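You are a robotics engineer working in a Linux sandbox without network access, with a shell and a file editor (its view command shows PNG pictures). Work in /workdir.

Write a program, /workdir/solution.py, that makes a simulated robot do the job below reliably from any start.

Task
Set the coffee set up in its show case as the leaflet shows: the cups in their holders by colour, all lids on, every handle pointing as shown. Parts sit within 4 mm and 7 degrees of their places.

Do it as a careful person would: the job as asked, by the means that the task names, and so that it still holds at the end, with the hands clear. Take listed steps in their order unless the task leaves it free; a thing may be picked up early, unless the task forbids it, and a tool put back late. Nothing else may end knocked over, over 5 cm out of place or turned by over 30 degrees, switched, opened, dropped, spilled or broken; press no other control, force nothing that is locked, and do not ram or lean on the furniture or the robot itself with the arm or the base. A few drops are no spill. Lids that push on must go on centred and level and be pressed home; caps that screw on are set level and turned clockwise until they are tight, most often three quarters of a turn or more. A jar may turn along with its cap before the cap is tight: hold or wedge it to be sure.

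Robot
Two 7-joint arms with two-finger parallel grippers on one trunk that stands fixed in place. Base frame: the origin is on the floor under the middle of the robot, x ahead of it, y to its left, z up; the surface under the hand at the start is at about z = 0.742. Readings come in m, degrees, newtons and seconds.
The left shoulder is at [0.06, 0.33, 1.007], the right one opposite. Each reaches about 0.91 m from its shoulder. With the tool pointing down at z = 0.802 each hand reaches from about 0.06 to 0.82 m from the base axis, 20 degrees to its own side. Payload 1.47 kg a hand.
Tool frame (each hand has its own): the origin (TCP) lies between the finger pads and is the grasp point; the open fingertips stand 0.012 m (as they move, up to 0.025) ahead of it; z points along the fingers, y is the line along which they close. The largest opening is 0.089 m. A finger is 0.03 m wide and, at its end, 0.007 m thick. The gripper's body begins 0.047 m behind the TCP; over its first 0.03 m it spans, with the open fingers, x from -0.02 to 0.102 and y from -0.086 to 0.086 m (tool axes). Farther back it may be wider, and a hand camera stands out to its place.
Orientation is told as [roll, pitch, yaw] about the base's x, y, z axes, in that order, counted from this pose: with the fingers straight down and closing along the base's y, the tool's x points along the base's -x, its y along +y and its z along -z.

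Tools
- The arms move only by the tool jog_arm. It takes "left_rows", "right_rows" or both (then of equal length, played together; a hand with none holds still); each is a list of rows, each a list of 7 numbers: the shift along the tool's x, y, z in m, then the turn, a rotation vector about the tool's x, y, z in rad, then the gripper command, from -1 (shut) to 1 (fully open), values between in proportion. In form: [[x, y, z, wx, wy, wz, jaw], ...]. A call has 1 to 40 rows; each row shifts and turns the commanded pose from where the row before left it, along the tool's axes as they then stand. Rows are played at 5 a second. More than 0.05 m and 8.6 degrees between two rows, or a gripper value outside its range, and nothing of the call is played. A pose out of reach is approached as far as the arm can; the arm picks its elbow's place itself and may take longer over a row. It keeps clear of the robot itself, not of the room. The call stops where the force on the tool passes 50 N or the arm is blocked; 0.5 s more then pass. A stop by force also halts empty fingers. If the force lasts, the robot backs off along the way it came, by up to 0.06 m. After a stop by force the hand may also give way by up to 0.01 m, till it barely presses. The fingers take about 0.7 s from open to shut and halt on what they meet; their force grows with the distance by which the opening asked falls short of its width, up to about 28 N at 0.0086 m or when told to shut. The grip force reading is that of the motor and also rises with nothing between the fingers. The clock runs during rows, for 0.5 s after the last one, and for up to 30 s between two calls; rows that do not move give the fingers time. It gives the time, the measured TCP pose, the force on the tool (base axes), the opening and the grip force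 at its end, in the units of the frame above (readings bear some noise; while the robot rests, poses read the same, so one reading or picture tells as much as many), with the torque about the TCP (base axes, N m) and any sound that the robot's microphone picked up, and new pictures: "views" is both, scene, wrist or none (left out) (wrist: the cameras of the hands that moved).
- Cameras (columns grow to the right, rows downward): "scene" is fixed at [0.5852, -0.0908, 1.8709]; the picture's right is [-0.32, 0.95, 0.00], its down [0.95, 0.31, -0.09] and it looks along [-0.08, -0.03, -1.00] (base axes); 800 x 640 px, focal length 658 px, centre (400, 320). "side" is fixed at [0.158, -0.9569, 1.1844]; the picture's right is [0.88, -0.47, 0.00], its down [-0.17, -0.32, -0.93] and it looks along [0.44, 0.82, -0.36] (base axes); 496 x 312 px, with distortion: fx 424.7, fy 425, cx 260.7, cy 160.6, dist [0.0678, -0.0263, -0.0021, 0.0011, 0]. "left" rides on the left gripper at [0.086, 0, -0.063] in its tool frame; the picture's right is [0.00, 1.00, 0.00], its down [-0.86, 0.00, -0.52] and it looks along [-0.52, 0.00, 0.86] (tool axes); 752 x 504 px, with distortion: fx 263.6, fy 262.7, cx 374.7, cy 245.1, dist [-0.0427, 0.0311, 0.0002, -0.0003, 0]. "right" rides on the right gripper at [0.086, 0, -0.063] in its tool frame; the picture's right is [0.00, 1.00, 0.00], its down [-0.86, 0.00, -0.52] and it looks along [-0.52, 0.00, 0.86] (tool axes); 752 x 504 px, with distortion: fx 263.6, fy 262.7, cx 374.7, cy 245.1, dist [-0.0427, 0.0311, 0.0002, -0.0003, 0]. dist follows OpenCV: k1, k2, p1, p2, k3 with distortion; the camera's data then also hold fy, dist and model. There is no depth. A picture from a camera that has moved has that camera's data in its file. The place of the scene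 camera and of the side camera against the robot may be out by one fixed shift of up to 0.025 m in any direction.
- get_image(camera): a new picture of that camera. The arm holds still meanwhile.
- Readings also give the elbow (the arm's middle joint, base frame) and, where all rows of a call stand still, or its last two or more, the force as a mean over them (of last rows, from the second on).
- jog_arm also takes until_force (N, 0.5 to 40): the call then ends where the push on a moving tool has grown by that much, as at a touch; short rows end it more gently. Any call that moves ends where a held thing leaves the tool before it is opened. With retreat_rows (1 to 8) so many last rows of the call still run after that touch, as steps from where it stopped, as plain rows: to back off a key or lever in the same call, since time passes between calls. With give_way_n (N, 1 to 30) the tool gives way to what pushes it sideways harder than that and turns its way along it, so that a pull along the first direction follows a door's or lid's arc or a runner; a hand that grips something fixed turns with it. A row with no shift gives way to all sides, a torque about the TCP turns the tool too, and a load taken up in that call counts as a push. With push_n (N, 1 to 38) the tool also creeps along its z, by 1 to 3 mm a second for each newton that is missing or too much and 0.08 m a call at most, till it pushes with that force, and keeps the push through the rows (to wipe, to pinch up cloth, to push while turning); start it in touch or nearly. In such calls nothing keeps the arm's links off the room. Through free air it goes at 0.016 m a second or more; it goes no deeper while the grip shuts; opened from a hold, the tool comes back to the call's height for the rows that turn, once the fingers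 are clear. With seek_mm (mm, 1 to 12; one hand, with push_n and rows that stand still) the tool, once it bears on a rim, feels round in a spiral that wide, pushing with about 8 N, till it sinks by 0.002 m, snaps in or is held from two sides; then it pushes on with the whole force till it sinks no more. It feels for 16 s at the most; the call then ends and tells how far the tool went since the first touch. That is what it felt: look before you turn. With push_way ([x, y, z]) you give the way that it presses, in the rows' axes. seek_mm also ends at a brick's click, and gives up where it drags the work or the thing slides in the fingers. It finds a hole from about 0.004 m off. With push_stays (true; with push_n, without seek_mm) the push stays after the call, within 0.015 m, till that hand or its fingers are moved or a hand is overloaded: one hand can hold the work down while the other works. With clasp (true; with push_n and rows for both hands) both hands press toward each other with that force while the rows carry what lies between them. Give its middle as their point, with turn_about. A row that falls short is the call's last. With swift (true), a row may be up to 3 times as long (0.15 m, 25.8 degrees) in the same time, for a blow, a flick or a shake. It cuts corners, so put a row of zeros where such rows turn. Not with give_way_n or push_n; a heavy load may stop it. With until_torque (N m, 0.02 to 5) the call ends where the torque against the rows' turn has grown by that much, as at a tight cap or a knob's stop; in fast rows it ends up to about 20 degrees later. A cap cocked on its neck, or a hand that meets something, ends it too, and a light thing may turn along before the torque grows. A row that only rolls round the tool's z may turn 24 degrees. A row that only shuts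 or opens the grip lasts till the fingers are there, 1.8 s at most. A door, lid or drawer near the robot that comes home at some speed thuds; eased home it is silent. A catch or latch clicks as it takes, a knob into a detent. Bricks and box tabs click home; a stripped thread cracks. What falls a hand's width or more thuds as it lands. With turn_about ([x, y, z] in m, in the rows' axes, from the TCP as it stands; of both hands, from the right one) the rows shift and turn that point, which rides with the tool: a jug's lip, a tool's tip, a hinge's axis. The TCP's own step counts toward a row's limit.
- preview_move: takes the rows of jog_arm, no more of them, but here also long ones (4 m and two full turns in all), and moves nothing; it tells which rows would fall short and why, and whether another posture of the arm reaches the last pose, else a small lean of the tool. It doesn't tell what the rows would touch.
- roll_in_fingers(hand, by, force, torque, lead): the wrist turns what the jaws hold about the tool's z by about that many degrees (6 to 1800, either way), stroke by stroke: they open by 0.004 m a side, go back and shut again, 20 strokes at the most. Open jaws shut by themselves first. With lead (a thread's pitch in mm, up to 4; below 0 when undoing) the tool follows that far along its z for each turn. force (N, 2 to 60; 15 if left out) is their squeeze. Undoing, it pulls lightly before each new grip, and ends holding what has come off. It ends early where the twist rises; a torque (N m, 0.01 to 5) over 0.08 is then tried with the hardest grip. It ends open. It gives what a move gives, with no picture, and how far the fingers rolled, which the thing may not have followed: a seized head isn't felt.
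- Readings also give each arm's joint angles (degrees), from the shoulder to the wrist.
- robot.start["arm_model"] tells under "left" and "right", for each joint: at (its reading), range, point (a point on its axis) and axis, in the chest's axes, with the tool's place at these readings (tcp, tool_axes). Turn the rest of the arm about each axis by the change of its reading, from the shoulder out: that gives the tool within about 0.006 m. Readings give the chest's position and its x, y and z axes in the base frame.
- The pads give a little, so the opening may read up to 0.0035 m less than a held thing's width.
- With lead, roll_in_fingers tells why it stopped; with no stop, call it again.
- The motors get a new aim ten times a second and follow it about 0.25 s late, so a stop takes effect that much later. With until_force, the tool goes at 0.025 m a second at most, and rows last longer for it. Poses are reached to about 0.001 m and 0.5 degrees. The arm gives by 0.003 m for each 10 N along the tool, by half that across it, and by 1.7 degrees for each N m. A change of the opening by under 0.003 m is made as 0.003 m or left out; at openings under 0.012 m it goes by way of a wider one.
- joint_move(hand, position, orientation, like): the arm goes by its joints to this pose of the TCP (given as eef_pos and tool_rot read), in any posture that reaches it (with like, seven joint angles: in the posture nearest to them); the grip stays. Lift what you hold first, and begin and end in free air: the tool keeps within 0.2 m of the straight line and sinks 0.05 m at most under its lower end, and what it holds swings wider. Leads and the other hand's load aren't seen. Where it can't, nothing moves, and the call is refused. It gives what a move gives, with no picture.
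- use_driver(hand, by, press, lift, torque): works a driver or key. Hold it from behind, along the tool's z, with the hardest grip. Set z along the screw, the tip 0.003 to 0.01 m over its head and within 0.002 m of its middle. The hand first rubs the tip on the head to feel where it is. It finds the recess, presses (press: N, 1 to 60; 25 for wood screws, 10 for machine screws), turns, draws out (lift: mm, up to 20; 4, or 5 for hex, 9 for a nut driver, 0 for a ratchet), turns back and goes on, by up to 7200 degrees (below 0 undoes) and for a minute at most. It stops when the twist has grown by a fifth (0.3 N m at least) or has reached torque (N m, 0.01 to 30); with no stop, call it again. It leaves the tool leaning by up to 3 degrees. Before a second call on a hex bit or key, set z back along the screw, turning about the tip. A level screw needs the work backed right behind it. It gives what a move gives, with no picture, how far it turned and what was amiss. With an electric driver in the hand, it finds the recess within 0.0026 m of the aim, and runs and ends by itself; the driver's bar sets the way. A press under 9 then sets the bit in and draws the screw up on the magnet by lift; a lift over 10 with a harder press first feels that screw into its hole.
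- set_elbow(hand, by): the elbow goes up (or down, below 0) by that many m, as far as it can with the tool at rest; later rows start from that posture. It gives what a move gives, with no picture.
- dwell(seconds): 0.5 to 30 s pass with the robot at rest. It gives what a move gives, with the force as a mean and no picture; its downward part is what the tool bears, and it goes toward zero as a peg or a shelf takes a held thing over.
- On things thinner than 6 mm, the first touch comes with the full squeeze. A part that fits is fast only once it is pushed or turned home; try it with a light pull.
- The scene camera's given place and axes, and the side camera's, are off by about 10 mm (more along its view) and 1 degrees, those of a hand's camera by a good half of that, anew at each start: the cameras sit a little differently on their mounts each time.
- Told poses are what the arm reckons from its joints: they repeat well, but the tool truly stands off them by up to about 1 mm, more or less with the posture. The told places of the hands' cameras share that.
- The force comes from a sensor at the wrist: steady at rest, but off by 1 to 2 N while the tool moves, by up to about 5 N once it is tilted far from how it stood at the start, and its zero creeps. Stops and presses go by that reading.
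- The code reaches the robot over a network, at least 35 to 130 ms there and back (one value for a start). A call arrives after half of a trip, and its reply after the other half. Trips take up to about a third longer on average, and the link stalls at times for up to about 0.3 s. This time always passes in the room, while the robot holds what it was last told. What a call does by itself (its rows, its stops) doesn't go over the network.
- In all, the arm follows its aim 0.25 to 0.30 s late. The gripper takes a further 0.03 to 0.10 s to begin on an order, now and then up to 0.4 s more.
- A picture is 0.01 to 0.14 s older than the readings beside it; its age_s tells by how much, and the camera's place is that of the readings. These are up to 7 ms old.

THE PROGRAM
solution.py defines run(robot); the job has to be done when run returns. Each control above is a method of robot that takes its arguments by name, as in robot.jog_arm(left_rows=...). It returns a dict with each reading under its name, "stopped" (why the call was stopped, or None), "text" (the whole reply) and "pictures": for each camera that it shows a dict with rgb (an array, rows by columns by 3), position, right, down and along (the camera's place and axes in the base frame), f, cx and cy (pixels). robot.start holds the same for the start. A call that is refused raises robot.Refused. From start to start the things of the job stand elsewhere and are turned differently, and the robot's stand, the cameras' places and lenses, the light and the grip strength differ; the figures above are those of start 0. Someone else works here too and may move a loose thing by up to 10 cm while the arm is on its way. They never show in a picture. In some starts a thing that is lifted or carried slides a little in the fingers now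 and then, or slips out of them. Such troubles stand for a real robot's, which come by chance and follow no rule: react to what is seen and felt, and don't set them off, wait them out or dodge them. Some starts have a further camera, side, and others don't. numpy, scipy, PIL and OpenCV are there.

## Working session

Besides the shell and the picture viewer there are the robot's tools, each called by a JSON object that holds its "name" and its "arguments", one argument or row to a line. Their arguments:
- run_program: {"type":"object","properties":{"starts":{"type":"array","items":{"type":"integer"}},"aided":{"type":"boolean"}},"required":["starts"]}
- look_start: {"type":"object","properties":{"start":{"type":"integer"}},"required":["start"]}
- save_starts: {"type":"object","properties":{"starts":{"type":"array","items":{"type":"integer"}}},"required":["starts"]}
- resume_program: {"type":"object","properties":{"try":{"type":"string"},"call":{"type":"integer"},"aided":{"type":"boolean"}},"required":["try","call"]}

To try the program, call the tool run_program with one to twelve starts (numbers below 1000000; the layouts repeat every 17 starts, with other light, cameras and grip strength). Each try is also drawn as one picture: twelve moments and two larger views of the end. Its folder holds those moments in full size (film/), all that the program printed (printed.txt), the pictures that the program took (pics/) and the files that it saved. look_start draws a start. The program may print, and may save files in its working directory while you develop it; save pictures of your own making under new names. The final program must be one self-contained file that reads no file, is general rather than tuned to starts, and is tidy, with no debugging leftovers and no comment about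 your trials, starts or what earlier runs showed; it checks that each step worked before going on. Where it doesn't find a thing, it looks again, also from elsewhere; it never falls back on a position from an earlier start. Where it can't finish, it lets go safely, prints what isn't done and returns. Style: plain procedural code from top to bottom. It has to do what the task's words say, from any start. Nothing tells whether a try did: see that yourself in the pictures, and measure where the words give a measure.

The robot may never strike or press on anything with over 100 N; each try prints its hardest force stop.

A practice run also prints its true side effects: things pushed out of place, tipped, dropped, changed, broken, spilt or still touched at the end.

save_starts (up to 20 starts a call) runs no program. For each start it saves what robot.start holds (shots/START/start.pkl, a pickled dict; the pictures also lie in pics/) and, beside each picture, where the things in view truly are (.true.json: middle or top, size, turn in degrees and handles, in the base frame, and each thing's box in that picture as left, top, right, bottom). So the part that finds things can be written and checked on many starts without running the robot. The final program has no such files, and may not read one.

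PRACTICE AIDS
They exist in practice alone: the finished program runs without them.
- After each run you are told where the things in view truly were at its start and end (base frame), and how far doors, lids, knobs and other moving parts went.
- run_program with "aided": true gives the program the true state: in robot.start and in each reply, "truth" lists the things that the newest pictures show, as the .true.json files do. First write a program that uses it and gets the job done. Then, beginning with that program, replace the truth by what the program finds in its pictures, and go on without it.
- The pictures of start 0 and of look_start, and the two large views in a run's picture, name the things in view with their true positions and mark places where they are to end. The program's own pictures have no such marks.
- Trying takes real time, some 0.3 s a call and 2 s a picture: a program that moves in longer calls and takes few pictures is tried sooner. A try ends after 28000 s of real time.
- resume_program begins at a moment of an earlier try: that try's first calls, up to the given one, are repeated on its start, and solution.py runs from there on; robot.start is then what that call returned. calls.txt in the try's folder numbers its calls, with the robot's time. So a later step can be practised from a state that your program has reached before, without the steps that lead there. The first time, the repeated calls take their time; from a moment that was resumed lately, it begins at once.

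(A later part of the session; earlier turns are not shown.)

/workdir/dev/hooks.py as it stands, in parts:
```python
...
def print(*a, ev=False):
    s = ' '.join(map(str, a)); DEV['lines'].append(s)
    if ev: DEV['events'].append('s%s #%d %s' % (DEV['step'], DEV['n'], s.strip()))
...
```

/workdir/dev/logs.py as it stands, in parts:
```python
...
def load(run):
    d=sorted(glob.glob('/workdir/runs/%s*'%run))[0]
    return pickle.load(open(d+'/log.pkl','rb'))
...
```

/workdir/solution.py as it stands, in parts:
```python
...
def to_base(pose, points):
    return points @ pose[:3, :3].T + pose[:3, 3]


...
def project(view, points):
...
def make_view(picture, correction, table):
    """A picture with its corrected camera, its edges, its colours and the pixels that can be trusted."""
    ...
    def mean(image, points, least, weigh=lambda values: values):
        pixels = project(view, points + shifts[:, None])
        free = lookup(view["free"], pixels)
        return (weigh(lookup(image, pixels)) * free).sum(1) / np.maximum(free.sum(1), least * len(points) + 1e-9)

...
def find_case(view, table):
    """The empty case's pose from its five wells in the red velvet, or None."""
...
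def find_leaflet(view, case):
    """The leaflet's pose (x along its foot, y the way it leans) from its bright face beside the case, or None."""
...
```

View /workdir/v/end17.png

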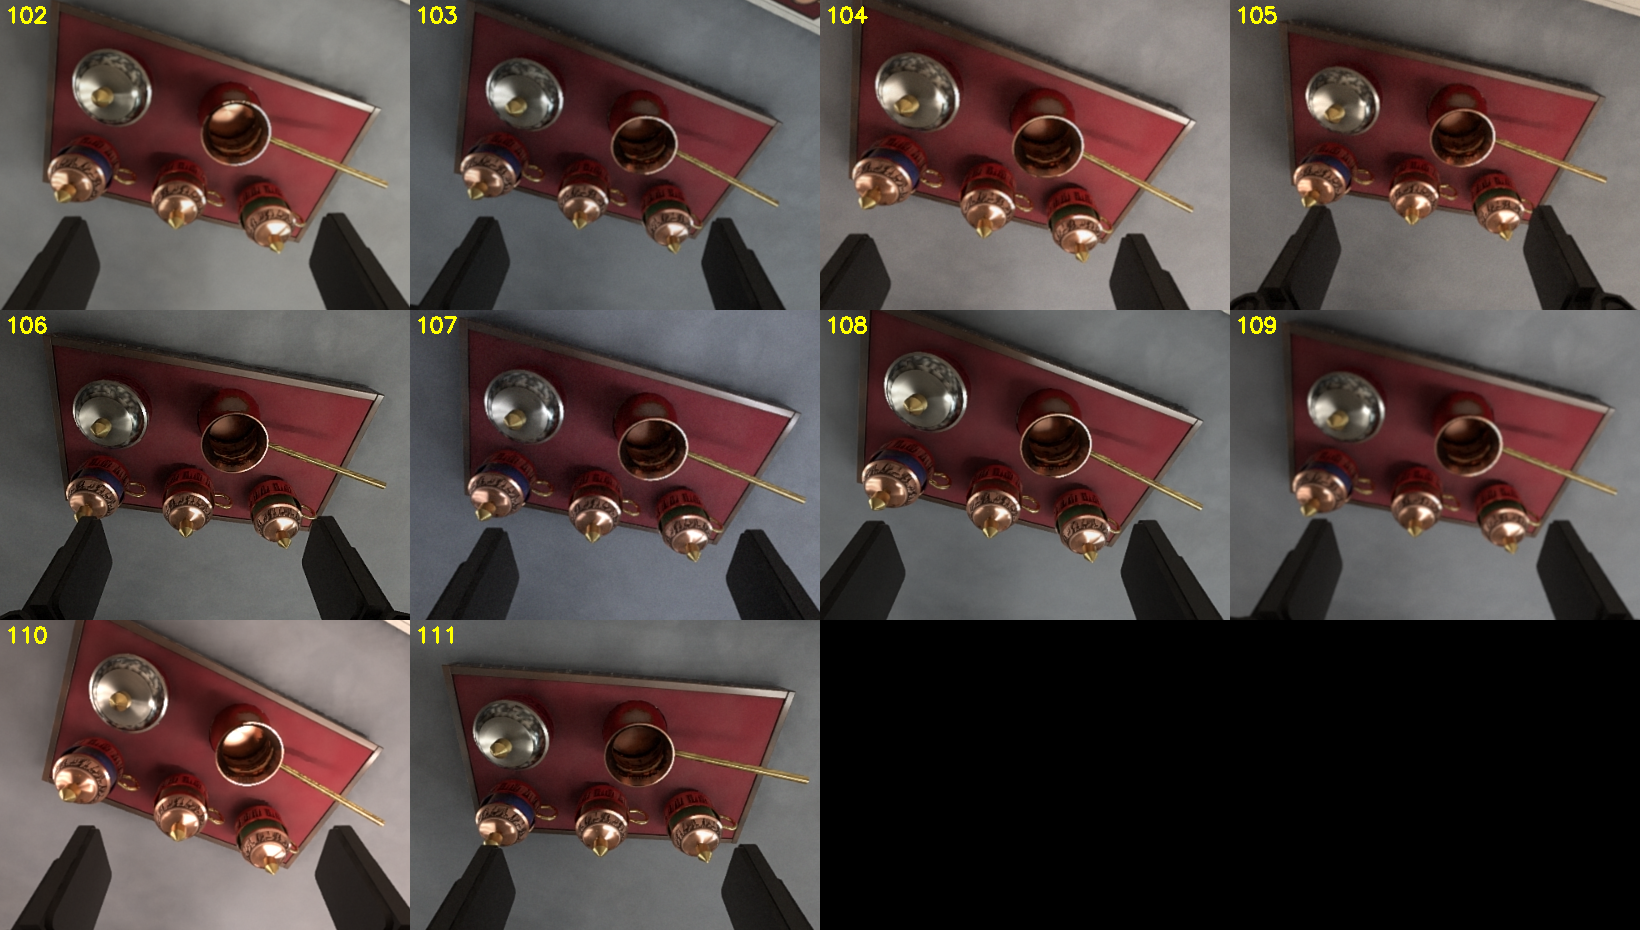

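{"name": "run_program", "arguments": {
  "starts": [112,113,114,115,116,117,118,52001,52013,730044,730051,999983]
}}

```text
start 112: the program ran to its end; ended at 683 s after 424 calls; force stops 0; side effects: none; picture: runs/019_start112/film.png
truly, at the start (base frame, m): copper cup holder middle [0.437, -0.024, 0.765], turned -152.0 degrees; blue china cup middle [0.833, -0.283, 0.763], turned -102.0 degrees; copper cup lid middle [0.633, -0.305, 0.763], turned -127.0 degrees; copper cup holder middle [0.624, 0.179, 0.765], turned 118.0 degrees; red china cup middle [0.419, -0.278, 0.763], turned -10.0 degrees; copper cup lid middle [0.713, -0.381, 0.763], turned 118.0 degrees; copper cup holder middle [0.727, 0.189, 0.765], turned -132.0 degrees; green china cup middle [0.723, -0.287, 0.763], turned 128.0 degrees; copper cup lid middle [0.879, -0.389, 0.763], turned -169.0 degrees; tinned sweet bowl middle [0.495, -0.175, 0.766], turned 176.0 degrees; tinned bowl lid middle [0.532, -0.446, 0.763], turned 98.0 degrees; long-handled coffee pot middle [0.718, 0.348, 0.789], turned -15.0 degrees; velvet-lined show case middle [0.7, -0.073, 0.756], turned -85.0 degrees
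truly, at the end (base frame, m): copper cup holder middle [0.667, -0.167, 0.777], turned -85.0 degrees; blue china cup middle [0.651, 0.023, 0.789], turned -69.0 degrees; copper cup lid middle [0.652, 0.023, 0.823], turned -93.0 degrees; copper cup holder middle [0.652, 0.013, 0.777], turned -84.0 degrees; red china cup middle [0.659, -0.066, 0.789], turned 9.0 degrees; copper cup lid middle [0.659, -0.067, 0.823], turned 152.0 degrees; copper cup holder middle [0.659, -0.077, 0.777], turned -86.0 degrees; green china cup middle [0.667, -0.156, 0.789], turned 147.0 degrees; copper cup lid middle [0.667, -0.155, 0.823], turned -45.0 degrees; tinned sweet bowl middle [0.732, 0.015, 0.778], turned -162.0 degrees; tinned bowl lid middle [0.733, 0.015, 0.815], turned -122.0 degrees; long-handled coffee pot middle [0.744, -0.128, 0.801], turned -86.0 degrees
The coffee set is in its case.

start 113: the program ran to its end; ended at 666 s after 427 calls; force stops 0; side effects: none; picture: runs/019_start113/film.png
truly, at the start (base frame, m): copper cup holder middle [0.471, -0.12, 0.771], turned -2.0 degrees; blue china cup middle [0.763, -0.307, 0.769], turned -148.0 degrees; copper cup lid middle [0.384, -0.428, 0.769], turned -133.0 degrees; copper cup holder middle [0.577, -0.026, 0.771], turned -87.0 degrees; red china cup middle [0.514, -0.447, 0.769], turned 104.0 degrees; copper cup lid middle [0.549, -0.551, 0.769], turned 86.0 degrees; copper cup holder middle [0.747, 0.02, 0.771], turned 79.0 degrees; green china cup middle [0.704, -0.483, 0.769], turned -119.0 degrees; copper cup lid middle [0.676, -0.606, 0.769], turned -140.0 degrees; tinned sweet bowl middle [0.4, 0.011, 0.772], turned 13.0 degrees; tinned bowl lid middle [0.526, -0.686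, 0.769], turned -91.0 degrees; long-handled coffee pot middle [0.781, 0.155, 0.794], turned 20.0 degrees; velvet-lined show case middle [0.63, -0.253, 0.762], turned -94.0 degrees
truly, at the end (base frame, m): copper cup holder middle [0.581, -0.341, 0.783], turned -95.0 degrees; blue china cup middle [0.597, -0.15, 0.795], turned -138.0 degrees; copper cup lid middle [0.597, -0.15, 0.829], turned -93.0 degrees; copper cup holder middle [0.589, -0.25, 0.783], turned -94.0 degrees; red china cup middle [0.591, -0.239, 0.795], turned 130.0 degrees; copper cup lid middle [0.591, -0.24, 0.829], turned 126.0 degrees; copper cup holder middle [0.596, -0.161, 0.783], turned -95.0 degrees; green china cup middle [0.583, -0.331, 0.795], turned -109.0 degrees; copper cup lid middle [0.583, -0.33, 0.829], turned -106.0 degrees; tinned sweet bowl middle [0.677, -0.173, 0.784], turned -21.0 degrees; tinned bowl lid middle [0.678, -0.172, 0.821], turned -37.0 degrees; long-handled coffee pot middle [0.666, -0.314, 0.806], turned -95.0 degrees
The cup lid slipped out of the fingers.
The coffee set is in its case.

start 114: the program ran to its end; ended at 812 s after 502 calls; force stops 0; side effects: none; picture: runs/019_start114/film.png
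truly, at the start (base frame, m): copper cup holder middle [0.539, -0.105, 0.756], turned 80.0 degrees; blue china cup middle [0.753, -0.387, 0.754], turned -132.0 degrees; copper cup lid middle [0.552, -0.485, 0.754], turned -108.0 degrees; copper cup holder middle [0.506, 0.011, 0.756], turned -149.0 degrees; red china cup middle [0.427, -0.234, 0.754], turned 59.0 degrees; copper cup lid middle [0.625, -0.465, 0.754], turned 88.0 degrees; copper cup holder middle [0.74, 0.084, 0.756], turned 144.0 degrees; green china cup middle [0.528, -0.23, 0.754], turned 103.0 degrees; copper cup lid middle [0.773, -0.526, 0.754], turned -75.0 degrees; tinned sweet bowl middle [0.522, 0.228, 0.757], turned 73.0 degrees; tinned bowl lid middle [0.555, -0.57, 0.754], turned 109.0 degrees; long-handled coffee pot middle [0.634, 0.244, 0.779], turned 84.0 degrees; velvet-lined show case middle [0.681, -0.153, 0.746], turned -87.0 degrees
truly, at the end (base frame, m): copper cup holder middle [0.643, -0.246, 0.768], turned -87.0 degrees; blue china cup middle [0.636, -0.055, 0.78], turned -100.0 degrees; copper cup lid middle [0.639, -0.145, 0.814], turned -75.0 degrees; copper cup holder middle [0.64, -0.156, 0.768], turned -86.0 degrees; red china cup middle [0.639, -0.145, 0.78], turned 61.0 degrees; copper cup lid middle [0.636, -0.055, 0.814], turned 143.0 degrees; copper cup holder middle [0.636, -0.065, 0.768], turned -87.0 degrees; green china cup middle [0.643, -0.235, 0.78], turned 105.0 degrees; copper cup lid middle [0.644, -0.235, 0.814], turned -58.0 degrees; tinned sweet bowl middle [0.718, -0.066, 0.769], turned 46.0 degrees; tinned bowl lid middle [0.719, -0.066, 0.806], turned 153.0 degrees; long-handled coffee pot middle [0.724, -0.209, 0.791], turned -87.0 degrees
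The holder slipped out of the fingers.
The cup lid slipped out of the fingers.
The coffee set is in its case.

start 115: the program ran to its end; ended at 763 s after 466 calls; force stops 0; side effects: none; picture: runs/019_start115/film.png
truly, at the start (base frame, m): copper cup holder middle [0.49, 0.024, 0.771], turned -12.0 degrees; blue china cup middle [0.706, -0.424, 0.769], turned 166.0 degrees; copper cup lid middle [0.387, -0.372, 0.769], turned -34.0 degrees; copper cup holder middle [0.642, 0.03, 0.771], turned 54.0 degrees; red china cup middle [0.496, -0.278, 0.769], turned 102.0 degrees; copper cup lid middle [0.54, -0.449, 0.769], turned -103.0 degrees; copper cup holder middle [0.821, 0.042, 0.771], turned 135.0 degrees; green china cup middle [0.634, -0.453, 0.769], turned 78.0 degrees; copper cup lid middle [0.744, -0.52, 0.769], turned -71.0 degrees; tinned sweet bowl middle [0.682, 0.149, 0.772], turned -96.0 degrees; tinned bowl lid middle [0.653, -0.65, 0.769], turned -49.0 degrees; long-handled coffee pot middle [0.744, 0.248, 0.794], turned 0.0 degrees; velvet-lined show case middle [0.68, -0.186, 0.761], turned -94.0 degrees
truly, at the end (base frame, m): copper cup holder middle [0.637, -0.184, 0.783], turned -94.0 degrees; blue china cup middle [0.646, -0.084, 0.795], turned -168.0 degrees; copper cup lid middle [0.646, -0.084, 0.829], turned -8.0 degrees; copper cup holder middle [0.644, -0.095, 0.783], turned -94.0 degrees; red china cup middle [0.639, -0.174, 0.795], turned 113.0 degrees; copper cup lid middle [0.639, -0.174, 0.829], turned -77.0 degrees; copper cup holder middle [0.631, -0.273, 0.783], turned -94.0 degrees; green china cup middle [0.633, -0.263, 0.795], turned 103.0 degrees; copper cup lid middle [0.632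, -0.264, 0.829], turned -45.0 degrees; tinned sweet bowl middle [0.726, -0.104, 0.784], turned -115.0 degrees; tinned bowl lid middle [0.726, -0.104, 0.821], turned -8.0 degrees; long-handled coffee pot middle [0.716, -0.248, 0.806], turned -94.0 degrees
The coffee set is in its case.

start 116: the program ran to its end; ended at 760 s after 467 calls; force stops 0; side effects: none; picture: runs/019_start116/film.png
truly, at the start (base frame, m): copper cup holder middle [0.592, 0.155, 0.757], turned 78.0 degrees; blue china cup middle [0.877, -0.338, 0.755], turned 159.0 degrees; copper cup lid middle [0.493, -0.375, 0.755], turned -114.0 degrees; copper cup holder middle [0.671, 0.132, 0.757], turned 88.0 degrees; red china cup middle [0.592, -0.269, 0.755], turned 5.0 degrees; copper cup lid middle [0.588, -0.405, 0.755], turned -90.0 degrees; copper cup holder middle [0.773, 0.128, 0.757], turned 11.0 degrees; green china cup middle [0.714, -0.278, 0.755], turned -114.0 degrees; copper cup lid middle [0.688, -0.362, 0.755], turned -162.0 degrees; tinned sweet bowl middle [0.533, 0.011, 0.758], turned 52.0 degrees; tinned bowl lid middle [0.626, -0.522, 0.755], turned -114.0 degrees; long-handled coffee pot middle [0.495, 0.254, 0.78], turned -179.0 degrees; velvet-lined show case middle [0.678, -0.074, 0.748], turned -90.0 degrees
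truly, at the end (base frame, m): copper cup holder middle [0.636, 0.016, 0.769], turned -90.0 degrees; blue china cup middle [0.636, 0.026, 0.781], turned 100.0 degrees; copper cup lid middle [0.638, -0.062, 0.815], turned -84.0 degrees; copper cup holder middle [0.637, -0.165, 0.769], turned -89.0 degrees; red china cup middle [0.637, -0.063, 0.781], turned 20.0 degrees; copper cup lid middle [0.639, -0.154, 0.815], turned -60.0 degrees; copper cup holder middle [0.636, -0.074, 0.769], turned -90.0 degrees; green china cup middle [0.638, -0.155, 0.781], turned -98.0 degrees; copper cup lid middle [0.637, 0.026, 0.815], turned -132.0 degrees; tinned sweet bowl middle [0.718, 0.011, 0.77], turned 52.0 degrees; tinned bowl lid middle [0.718, 0.011, 0.807], turned -70.0 degrees; long-handled coffee pot middle [0.719, -0.132, 0.792], turned -90.0 degrees
The coffee set is in its case.

start 117: the program ran to its end; ended at 781 s after 471 calls; force stops 0; side effects: none; picture: runs/019_start117/film.png
truly, at the start (base frame, m): copper cup holder middle [0.537, 0.059, 0.754], turned -137.0 degrees; blue china cup middle [0.739, -0.42, 0.752], turned -1.0 degrees; copper cup lid middle [0.457, -0.378, 0.752], turned 97.0 degrees; copper cup holder middle [0.671, 0.018, 0.754], turned -173.0 degrees; red china cup middle [0.549, -0.412, 0.752], turned -85.0 degrees; copper cup lid middle [0.628, -0.526, 0.752], turned 60.0 degrees; copper cup holder middle [0.822, 0.028, 0.754], turned 99.0 degrees; green china cup middle [0.624, -0.441, 0.752], turned -162.0 degrees; copper cup lid middle [0.752, -0.565, 0.752], turned -75.0 degrees; tinned sweet bowl middle [0.638, 0.212, 0.755], turned 166.0 degrees; tinned bowl lid middle [0.389, -0.552,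 0.752], turned 4.0 degrees; long-handled coffee pot middle [0.78, 0.199, 0.777], turned -32.0 degrees; velvet-lined show case middle [0.675, -0.215, 0.745], turned -95.0 degrees
truly, at the end (base frame, m): copper cup holder middle [0.642, -0.122, 0.766], turned -96.0 degrees; blue china cup middle [0.644, -0.112, 0.778], turned 24.0 degrees; copper cup lid middle [0.644, -0.112, 0.812], turned 120.0 degrees; copper cup holder middle [0.634, -0.212, 0.766], turned -96.0 degrees; red china cup middle [0.635, -0.202, 0.778], turned -51.0 degrees; copper cup lid middle [0.634, -0.202, 0.812], turned 84.0 degrees; copper cup holder middle [0.625, -0.301, 0.766], turned -96.0 degrees; green china cup middle [0.626, -0.29, 0.778], turned -152.0 degrees; copper cup lid middle [0.626, -0.291, 0.812], turned -47.0 degrees; tinned sweet bowl middle [0.723, -0.135, 0.767], turned 149.0 degrees; tinned bowl lid middle [0.723, -0.135, 0.804], turned 59.0 degrees; long-handled coffee pot middle [0.711, -0.277, 0.789], turned -95.0 degrees
The holder slipped out of the fingers.
The coffee set is in its case.

start 118: the program ran to its end; ended at 741 s after 452 calls; force stops 0; side effects: none; picture: runs/019_start118/film.png
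truly, at the start (base frame, m): copper cup holder middle [0.465, -0.052, 0.763], turned 149.0 degrees; blue china cup middle [0.719, -0.454, 0.761], turned -99.0 degrees; copper cup lid middle [0.567, -0.419, 0.761], turned 88.0 degrees; copper cup holder middle [0.641, 0.088, 0.763], turned 85.0 degrees; red china cup middle [0.383, -0.285, 0.761], turned 66.0 degrees; copper cup lid middle [0.643, -0.518, 0.761], turned -111.0 degrees; copper cup holder middle [0.726, 0.022, 0.763], turned -180.0 degrees; green china cup middle [0.656, -0.401, 0.761], turned -86.0 degrees; copper cup lid middle [0.821, -0.464, 0.761], turned -102.0 degrees; tinned sweet bowl middle [0.52, 0.215, 0.764], turned -33.0 degrees; tinned bowl lid middle [0.477, -0.574, 0.761], turned 14.0 degrees; long-handled coffee pot middle [0.689, 0.238, 0.786], turned -14.0 degrees; velvet-lined show case middle [0.658, -0.199, 0.753], turned -94.0 degrees
truly, at the end (base frame, m): copper cup holder middle [0.61, -0.286, 0.775], turned -95.0 degrees; blue china cup middle [0.624, -0.098, 0.787], turned -64.0 degrees; copper cup lid middle [0.625, -0.097, 0.821], turned 114.0 degrees; copper cup holder middle [0.621, -0.108, 0.775], turned -94.0 degrees; red china cup middle [0.618, -0.186, 0.787], turned 77.0 degrees; copper cup lid middle [0.612, -0.276, 0.821], turned -84.0 degrees; copper cup holder middle [0.617, -0.196, 0.775], turned -94.0 degrees; green china cup middle [0.612, -0.276, 0.787], turned -75.0 degrees; copper cup lid middle [0.619, -0.187, 0.821], turned -73.0 degrees; tinned sweet bowl middle [0.702, -0.117, 0.776], turned -66.0 degrees; tinned bowl lid middle [0.703, -0.117, 0.813], turned 69.0 degrees; long-handled coffee pot middle [0.694, -0.26, 0.798], turned -93.0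 degrees
The coffee set is in its case.

start 52001: the program ran to its end; ended at 843 s after 515 calls; force stops 0; side effects: none; picture: runs/019_start52001/film.png
truly, at the start (base frame, m): copper cup holder middle [0.527, -0.041, 0.755], turned -137.0 degrees; blue china cup middle [0.729, -0.519, 0.753], turned -1.0 degrees; copper cup lid middle [0.448, -0.478, 0.753], turned 97.0 degrees; copper cup holder middle [0.662, -0.081, 0.755], turned -173.0 degrees; red china cup middle [0.539, -0.511, 0.753], turned -85.0 degrees; copper cup lid middle [0.619, -0.625, 0.753], turned 60.0 degrees; copper cup holder middle [0.813, -0.072, 0.755], turned 99.0 degrees; green china cup middle [0.615, -0.541, 0.753], turned -162.0 degrees; copper cup lid middle [0.743, -0.665, 0.753], turned -75.0 degrees; tinned sweet bowl middle [0.629, 0.113, 0.756], turned 166.0 degrees; tinned bowl lid middle [0.38, -0.651, 0.753], turned 4.0 degrees; long-handled coffee pot middle [0.77, 0.099, 0.778], turned -32.0 degrees; velvet-lined show case middle [0.666, -0.314, 0.745], turned -95.0 degrees
truly, at the end (base frame, m): copper cup holder middle [0.633, -0.221, 0.767], turned -95.0 degrees; blue china cup middle [0.633, -0.21, 0.779], turned 24.0 degrees; copper cup lid middle [0.633, -0.211, 0.813], turned 136.0 degrees; copper cup holder middle [0.625, -0.311, 0.767], turned -95.0 degrees; red china cup middle [0.626, -0.3, 0.779], turned -59.0 degrees; copper cup lid middle [0.626, -0.3, 0.813], turned 85.0 degrees; copper cup holder middle [0.616, -0.401, 0.767], turned -95.0 degrees; green china cup middle [0.617, -0.391, 0.779], turned -152.0 degrees; copper cup lid middle [0.616, -0.39, 0.813], turned -50.0 degrees; tinned sweet bowl middle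 [0.713, -0.234, 0.768], turned 132.0 degrees; tinned bowl lid middle [0.714, -0.235, 0.805], turned 59.0 degrees; long-handled coffee pot middle [0.7, -0.376, 0.79], turned -96.0 degrees
The coffee set is in its case.

start 52013: the program ran to its end; ended at 730 s after 445 calls; force stops 0; side effects: none; picture: runs/019_start52013/film.png
truly, at the start (base frame, m): copper cup holder middle [0.437, -0.024, 0.77], turned -152.0 degrees; blue china cup middle [0.833, -0.283, 0.768], turned -102.0 degrees; copper cup lid middle [0.633, -0.305, 0.768], turned -127.0 degrees; copper cup holder middle [0.624, 0.179, 0.77], turned 118.0 degrees; red china cup middle [0.419, -0.278, 0.768], turned -10.0 degrees; copper cup lid middle [0.713, -0.381, 0.768], turned 118.0 degrees; copper cup holder middle [0.727, 0.189, 0.77], turned -132.0 degrees; green china cup middle [0.723, -0.287, 0.768], turned 128.0 degrees; copper cup lid middle [0.879, -0.389, 0.768], turned -169.0 degrees; tinned sweet bowl middle [0.495, -0.175, 0.771], turned 176.0 degrees; tinned bowl lid middle [0.532, -0.446, 0.768], turned 98.0 degrees; long-handled coffee pot middle [0.718, 0.348, 0.793], turned -15.0 degrees
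truly, at the end (base frame, m): copper cup holder middle [0.667, -0.166, 0.782], turned -85.0 degrees; blue china cup middle [0.651, 0.023, 0.794], turned -70.0 degrees; copper cup lid middle [0.652, 0.023, 0.828], turned -94.0 degrees; copper cup holder middle [0.66, -0.078, 0.782], turned -85.0 degrees; red china cup middle [0.659, -0.067, 0.794], turned 9.0 degrees; copper cup lid middle [0.659, -0.066, 0.828], turned 152.0 degrees; copper cup holder middle [0.652, 0.012, 0.782], turned -84.0 degrees; green china cup middle [0.666, -0.156, 0.794], turned 147.0 degrees; copper cup lid middle [0.666, -0.156, 0.828], turned -45.0 degrees; tinned sweet bowl middle [0.734, 0.014, 0.783], turned -163.0 degrees; tinned bowl lid middle [0.734, 0.015, 0.82], turned -122.0 degrees; long-handled coffee pot middle [0.747, -0.127, 0.805], turned -84.0 degrees
The holder slipped out of the fingers.
The coffee set is in its case.

start 730044: the program ran to its end; ended at 804 s after 471 calls; force stops 0; side effects: none; picture: runs/019_start730044/film.png
truly, at the start (base frame, m): copper cup holder middle [0.49, 0.024, 0.753], turned -12.0 degrees; blue china cup middle [0.706, -0.424, 0.751], turned 166.0 degrees; copper cup lid middle [0.387, -0.372, 0.751], turned -34.0 degrees; copper cup holder middle [0.642, 0.03, 0.753], turned 54.0 degrees; red china cup middle [0.496, -0.278, 0.751], turned 102.0 degrees; copper cup lid middle [0.54, -0.449, 0.751], turned -103.0 degrees; copper cup holder middle [0.821, 0.042, 0.753], turned 135.0 degrees; green china cup middle [0.634, -0.453, 0.751], turned 78.0 degrees; copper cup lid middle [0.744, -0.52, 0.751], turned -71.0 degrees; tinned sweet bowl middle [0.682, 0.149, 0.754], turned -96.0 degrees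; tinned bowl lid middle [0.653, -0.65, 0.751], turned -49.0 degrees; long-handled coffee pot middle [0.744, 0.248, 0.777], turned 0.0 degrees; velvet-lined show case middle [0.68, -0.186, 0.744], turned -94.0 degrees
truly, at the end (base frame, m): copper cup holder middle [0.638, -0.184, 0.765], turned -94.0 degrees; blue china cup middle [0.646, -0.085, 0.777], turned -170.0 degrees; copper cup lid middle [0.646, -0.085, 0.811], turned -7.0 degrees; copper cup holder middle [0.644, -0.095, 0.765], turned -94.0 degrees; red china cup middle [0.639, -0.174, 0.777], turned 114.0 degrees; copper cup lid middle [0.64, -0.173, 0.811], turned -76.0 degrees; copper cup holder middle [0.632, -0.275, 0.765], turned -95.0 degrees; green china cup middle [0.634, -0.264, 0.777], turned 103.0 degrees; copper cup lid middle [0.633, -0.264, 0.811], turned -45.0 degrees; tinned sweet bowl middle [0.725, -0.105, 0.766], turned -114.0 degrees; tinned bowl lid middle [0.726, -0.106, 0.803], turned 6.0 degrees; long-handled coffee pot middle [0.717, -0.248, 0.789], turned -93.0 degrees
The coffee set is in its case.

start 730051: the program ran to its end; ended at 778 s after 492 calls; force stops 0; side effects: none; picture: runs/019_start730051/film.png
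truly, at the start (base frame, m): copper cup holder middle [0.401, -0.038, 0.756], turned 58.0 degrees; blue china cup middle [0.714, -0.472, 0.753], turned -75.0 degrees; copper cup lid middle [0.401, -0.43, 0.753], turned 69.0 degrees; copper cup holder middle [0.652, -0.006, 0.756], turned 83.0 degrees; red china cup middle [0.472, -0.332, 0.753], turned 91.0 degrees; copper cup lid middle [0.626, -0.51, 0.753], turned -62.0 degrees; copper cup holder middle [0.766, 0.006, 0.756], turned -179.0 degrees; green china cup middle [0.634, -0.417, 0.753], turned -6.0 degrees; copper cup lid middle [0.717, -0.554, 0.753], turned -115.0 degrees; tinned sweet bowl middle [0.377, 0.064, 0.756], turned -123.0 degrees; tinned bowl lid middle [0.425, -0.588, 0.753], turned -17.0 degrees; long-handled coffee pot middle [0.636, 0.134, 0.779], turned 116.0 degrees; velvet-lined show case middle [0.658, -0.211, 0.746], turned -92.0 degrees
truly, at the end (base frame, m): copper cup holder middle [0.612, -0.3, 0.768], turned -92.0 degrees; blue china cup middle [0.621, -0.11, 0.779], turned -48.0 degrees; copper cup lid middle [0.622, -0.11, 0.813], turned 102.0 degrees; copper cup holder middle [0.616, -0.21, 0.768], turned -92.0 degrees; red china cup middle [0.617, -0.2, 0.779], turned 103.0 degrees; copper cup lid middle [0.617, -0.2, 0.813], turned -35.0 degrees; copper cup holder middle [0.619, -0.12, 0.768], turned -93.0 degrees; green china cup middle [0.614, -0.289, 0.779], turned 7.0 degrees; copper cup lid middle [0.615, -0.289, 0.813], turned -77.0 degrees; tinned sweet bowl middle [0.7, -0.128, 0.768], turned -155.0 degrees; tinned bowl lid middle [0.701, -0.128, 0.805], turned 40.0 degrees; long-handled coffee pot middle [0.697, -0.271, 0.791], turned -91.0 degrees
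The cup lid slipped out of the fingers.
The cup lid slipped out of the fingers.
The coffee set is in its case.

start 999983: the program ran to its end; ended at 697 s after 426 calls; force stops 0; side effects: none; picture: runs/019_start999983/film.png
truly, at the start (base frame, m): copper cup holder middle [0.525, -0.017, 0.753], turned 29.0 degrees; blue china cup middle [0.78, -0.422, 0.751], turned 159.0 degrees; copper cup lid middle [0.437, -0.457, 0.751], turned 143.0 degrees; copper cup holder middle [0.67, 0.019, 0.753], turned -67.0 degrees; red china cup middle [0.553, -0.419, 0.751], turned -65.0 degrees; copper cup lid middle [0.685, -0.56, 0.751], turned -128.0 degrees; copper cup holder middle [0.771, 0.109, 0.753], turned -8.0 degrees; green china cup middle [0.675, -0.451, 0.751], turned 9.0 degrees; copper cup lid middle [0.885, -0.596, 0.751], turned -83.0 degrees; tinned sweet bowl middle [0.562, 0.125, 0.754], turned -3.0 degrees; tinned bowl lid middle [0.581, -0.638, 0.751], turned 166.0 degrees; long-handled coffee pot middle [0.401, 0.045, 0.776], turned 111.0 degrees; velvet-lined show case middle [0.682, -0.222, 0.743], turned -85.0 degrees
truly, at the end (base frame, m): copper cup holder middle [0.648, -0.316, 0.765], turned -85.0 degrees; blue china cup middle [0.631, -0.126, 0.777], turned -166.0 degrees; copper cup lid middle [0.631, -0.126, 0.811], turned 178.0 degrees; copper cup holder middle [0.64, -0.227, 0.765], turned -86.0 degrees; red china cup middle [0.639, -0.216, 0.777], turned -47.0 degrees; copper cup lid middle [0.639, -0.217, 0.811], turned -96.0 degrees; copper cup holder middle [0.632, -0.137, 0.765], turned -84.0 degrees; green china cup middle [0.648, -0.305, 0.777], turned 29.0 degrees; copper cup lid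 middle [0.647, -0.305, 0.811], turned -169.0 degrees; tinned sweet bowl middle [0.715, -0.133, 0.766], turned -27.0 degrees; tinned bowl lid middle [0.716, -0.134, 0.803], turned -141.0 degrees; long-handled coffee pot middle [0.728, -0.276, 0.788], turned -84.0 degrees
The cup lid slipped out of the fingers.
The coffee set is in its case.
```

```bash
cd /workdir && head -5 runs/017_start107/calls.txt; for s in 102 104 107 108 110; do echo $s; grep -ci "left the tool" runs/017_start$s/calls.txt; grep -i "thud\|sound" runs/017_start$s/calls.txt | head -3; done; python3 - <<'EOF'
import glob,cv2,numpy as np,pickle,sys
sys.path.insert(0,'/workdir')
import solution as S
ims=[]
for s in range(102,112):
    st=pickle.load(open(f'/workdir/shots/{s}/start.pkl','rb'))
    pic=dict(st['pictures']['scene'])
    f=sorted(glob.glob(f'/workdir/runs/017_start{s}/pics/*scene.png'))
    pic['rgb']=cv2.imread(f[1])[...,::-1]
    avg=np.mean([cv2.imread(x) for x in f[1:]],0).astype(np.uint8)
    v=S.make_view(pic,np.eye(4),0.742); c=S.find_case(v,0.742); L=S.find_leaflet(v,c)
    if L is None: print(s,'none'); continue
    P=S.to_base(L,np.array([[-.5,1,1],[.5,1,1],[.5,0,0],[-.5,0,0]])*S.LEAFLET)
    H=cv2.getPerspectiveTransform(S.project(v,P).astype(np.float32),np.float32([[0,0],[420,0],[420,300],[0,300]]))
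    im=cv2.warpPerspective(avg,H,(420,300),flags=cv2.INTER_CUBIC); hsv=cv2.cvtColor(im,cv2.COLOR_BGR2HSV).astype(float); hsv[...,1]*=1.5; im=cv2.cvtColor(hsv.clip(0,255).astype(np.uint8),cv2.COLOR_HSV2BGR)
    cv2.putText(im,str(s),(350,22),0,0.7,(255,0,0),2); ims.append(im)
ims+=[0*ims[0]]*(12-len(ims))
cv2.imwrite('/workdir/v/leaf17.png',np.vstack([np.hstack(ims[i:i+4]) for i in (0,4,8)]))
EOF
```

```text
1 4.3 s joint_move
2 8.1 s joint_move
3 8.1 s get_image
4 12.4 s joint_move
5 13.5 s dwell
102
0
104
0
107
0
108
0
110
0
```

View /workdir/v/leaf17.png

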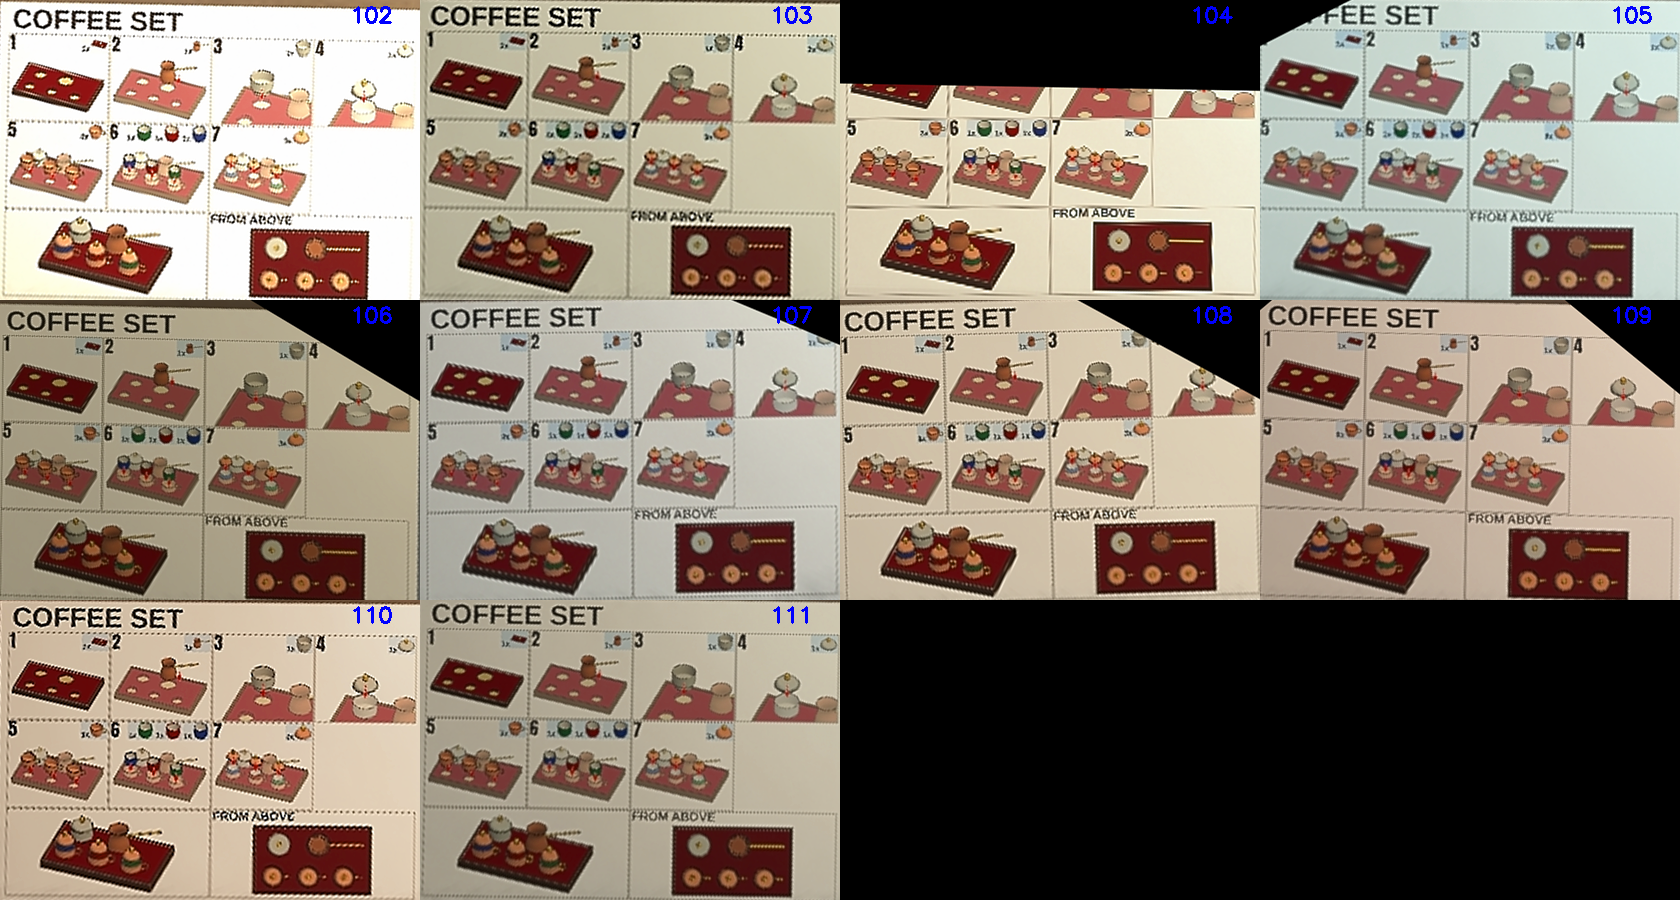

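{"name": "save_starts", "arguments": {
  "starts": [112,113,114,115,116,117,118,52001,52013,730044,730051,999983]
}}

```text
shots/112: start.pkl, pics/000_scene.true.json, pics/000_right.true.json, pics/000_left.true.json, pics/000_side.true.json
shots/113: start.pkl, pics/000_scene.true.json, pics/000_right.true.json, pics/000_left.true.json, pics/000_side.true.json
shots/114: start.pkl, pics/000_scene.true.json, pics/000_right.true.json, pics/000_left.true.json, pics/000_side.true.json
shots/115: start.pkl, pics/000_scene.true.json, pics/000_right.true.json, pics/000_left.true.json, pics/000_side.true.json
shots/116: start.pkl, pics/000_scene.true.json, pics/000_right.true.json, pics/000_left.true.json, pics/000_side.true.json
shots/117: start.pkl, pics/000_scene.true.json, pics/000_right.true.json, pics/000_left.true.json, pics/000_side.true.json
shots/118: start.pkl, pics/000_scene.true.json, pics/000_right.true.json, pics/000_left.true.json, pics/000_side.true.json
shots/52001: start.pkl, pics/000_scene.true.json, pics/000_right.true.json, pics/000_left.true.json, pics/000_side.true.json
shots/52013: start.pkl, pics/000_scene.true.json, pics/000_right.true.json, pics/000_left.true.json, pics/000_side.true.json
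shots/730044: start.pkl, pics/000_scene.true.json, pics/000_right.true.json, pics/000_left.true.json, pics/000_side.true.json
shots/730051: start.pkl, pics/000_scene.true.json, pics/000_right.true.json, pics/000_left.true.json, pics/000_side.true.json
shots/999983: start.pkl, pics/000_scene.true.json, pics/000_right.true.json, pics/000_left.true.json, pics/000_side.true.json
```

```bash
cd /workdir && cat > dev/end19.txt <<'EOF'
112: 667 -167 777 -85; 651 23 789; 652 23 823; 652 13 777 -84; 659 -66 789; 659 -67 823; 659 -77 777 -86; 667 -156 789; 667 -155 823; 732 15 778; 733 15 815; 744 -128 801 -86
113: 581 -341 783 -95; 597 -150 795; 597 -150 829; 589 -250 783 -94; 591 -239 795; 591 -240 829; 596 -161 783 -95; 583 -331 795; 583 -330 829; 677 -173 784; 678 -172 821; 666 -314 806 -95
114: 643 -246 768 -87; 636 -55 780; 639 -145 814; 640 -156 768 -86; 639 -145 780; 636 -55 814; 636 -65 768 -87; 643 -235 780; 644 -235 814; 718 -66 769; 719 -66 806; 724 -209 791 -87
115: 637 -184 783 -94; 646 -84 795; 646 -84 829; 644 -95 783 -94; 639 -174 795; 639 -174 829; 631 -273 783 -94; 633 -263 795; 632 -264 829; 726 -104 784; 726 -104 821; 716 -248 806 -94
116: 636 16 769 -90; 636 26 781; 638 -62 815; 637 -165 769 -89; 637 -63 781; 639 -154 815; 636 -74 769 -90; 638 -155 781; 637 26 815; 718 11 770; 718 11 807; 719 -132 792 -90
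117: 642 -122 766 -96; 644 -112 778; 644 -112 812; 634 -212 766 -96; 635 -202 778; 634 -202 812; 625 -301 766 -96; 626 -290 778; 626 -291 812; 723 -135 767; 723 -135 804; 711 -277 789 -95
118: 610 -286 775 -95; 624 -98 787; 625 -97 821; 621 -108 775 -94; 618 -186 787; 612 -276 821; 617 -196 775 -94; 612 -276 787; 619 -187 821; 702 -117 776; 703 -117 813; 694 -260 798 -93
52001: 633 -221 767 -95; 633 -210 779; 633 -211 813; 625 -311 767 -95; 626 -300 779; 626 -300 813; 616 -401 767 -95; 617 -391 779; 616 -390 813; 713 -234 768; 714 -235 805; 700 -376 790 -96
52013: 667 -166 782 -85; 651 23 794; 652 23 828; 660 -78 782 -85; 659 -67 794; 659 -66 828; 652 12 782 -84; 666 -156 794; 666 -156 828; 734 14 783; 734 15 820; 747 -127 805 -84
730044: 638 -184 765 -94; 646 -85 777; 646 -85 811; 644 -95 765 -94; 639 -174 777; 640 -173 811; 632 -275 765 -95; 634 -264 777; 633 -264 811; 725 -105 766; 726 -106 803; 717 -248 789 -93
730051: 612 -300 768 -92; 621 -110 779; 622 -110 813; 616 -210 768 -92; 617 -200 779; 617 -200 813; 619 -120 768 -93; 614 -289 779; 615 -289 813; 700 -128 768; 701 -128 805; 697 -271 791 -91
999983: 648 -316 765 -85; 631 -126 777; 631 -126 811; 640 -227 765 -86; 639 -216 777; 639 -217 811; 632 -137 765 -84; 648 -305 777; 647 -305 811; 715 -133 766; 716 -134 803; 728 -276 788 -84
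EOF
python3 dev/measure.py dev/end19.txt
cat runs/017_*/printed.txt runs/019_*/printed.txt | sort | uniq -c; grep -l slipped runs/017_*/printed.txt runs/019_*/printed.txt | wc -l
cmp solution.py runs/019_start999983/solution.py && cmp solution.py runs/017_start102/solution.py && echo same
grep -n "open(\|pickle\|truth\|imwrite\|DEV" solution.py
python3 - <<'EOF'
import glob,cv2,numpy as np
ims=[]
for s in [112,113,114,115,116,117,118,52001,52013,730044,730051,999983]:
    fs=sorted(glob.glob(f'/workdir/runs/019_start{s}/pics/*.png'))
    im=cv2.imread(fs[-2]); im=im[90:400,170:580].copy(); cv2.putText(im,str(s),(5,22),0,0.7,(0,255,255),2); ims.append(im)
cv2.imwrite('/workdir/v/end19.png',np.vstack([np.hstack(ims[i:i+4]) for i in (0,4,8)]))
fs=sorted(glob.glob('/workdir/runs/017_start107/pics/*scene.png')); print(len(fs))
ims=[]
for f in fs[2:]:
    im=cv2.resize(cv2.imread(f),(350,280),interpolation=cv2.INTER_AREA); cv2.putText(im,f.split('/')[-1][:3],(5,20),0,0.6,(0,255,255),2); ims.append(im)
ims+=[0*ims[0]]*(-len(ims)%5)
cv2.imwrite('/workdir/v/s107.png',np.vstack([np.hstack(ims[i:i+5]) for i in range(0,len(ims),5)]))
EOF
```

```text
112 places 12 max off 2.6 mm (L) dz 1.0 handle 1.0 deg 
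113 places 12 max off 2.5 mm (r) dz 1.0 handle 1.0 deg 
114 places 12 max off 2.5 mm (BL) dz 0.0 handle 1.0 deg 
115 places 12 max off 1.5 mm (H) dz 0.0 handle 0.0 deg 
116 places 12 max off 3.0 mm (L) dz 1.0 handle 1.0 deg 
117 places 12 max off 2.1 mm (b) dz 1.0 handle 1.0 deg 
118 places 12 max off 2.4 mm (L) dz 0.0 handle 1.0 deg 
52001 places 12 max off 2.3 mm (BL) dz 0.0 handle 1.0 deg 
52013 places 12 max off 2.6 mm (L) dz 0.8 handle 1.0 deg (case via start 112, fit 0.0 mm)
730044 places 12 max off 2.0 mm (BL) dz 1.0 handle 1.0 deg 
730051 places 12 max off 2.5 mm (L) dz 1.0 handle 1.0 deg 
999983 places 12 max off 1.6 mm (BL) dz 0.0 handle 1.0 deg 
      2 The bowl lid slipped out of the fingers.
     22 The coffee set is in its case.
      8 The cup lid slipped out of the fingers.
      4 The holder slipped out of the fingers.
9
same
20
```

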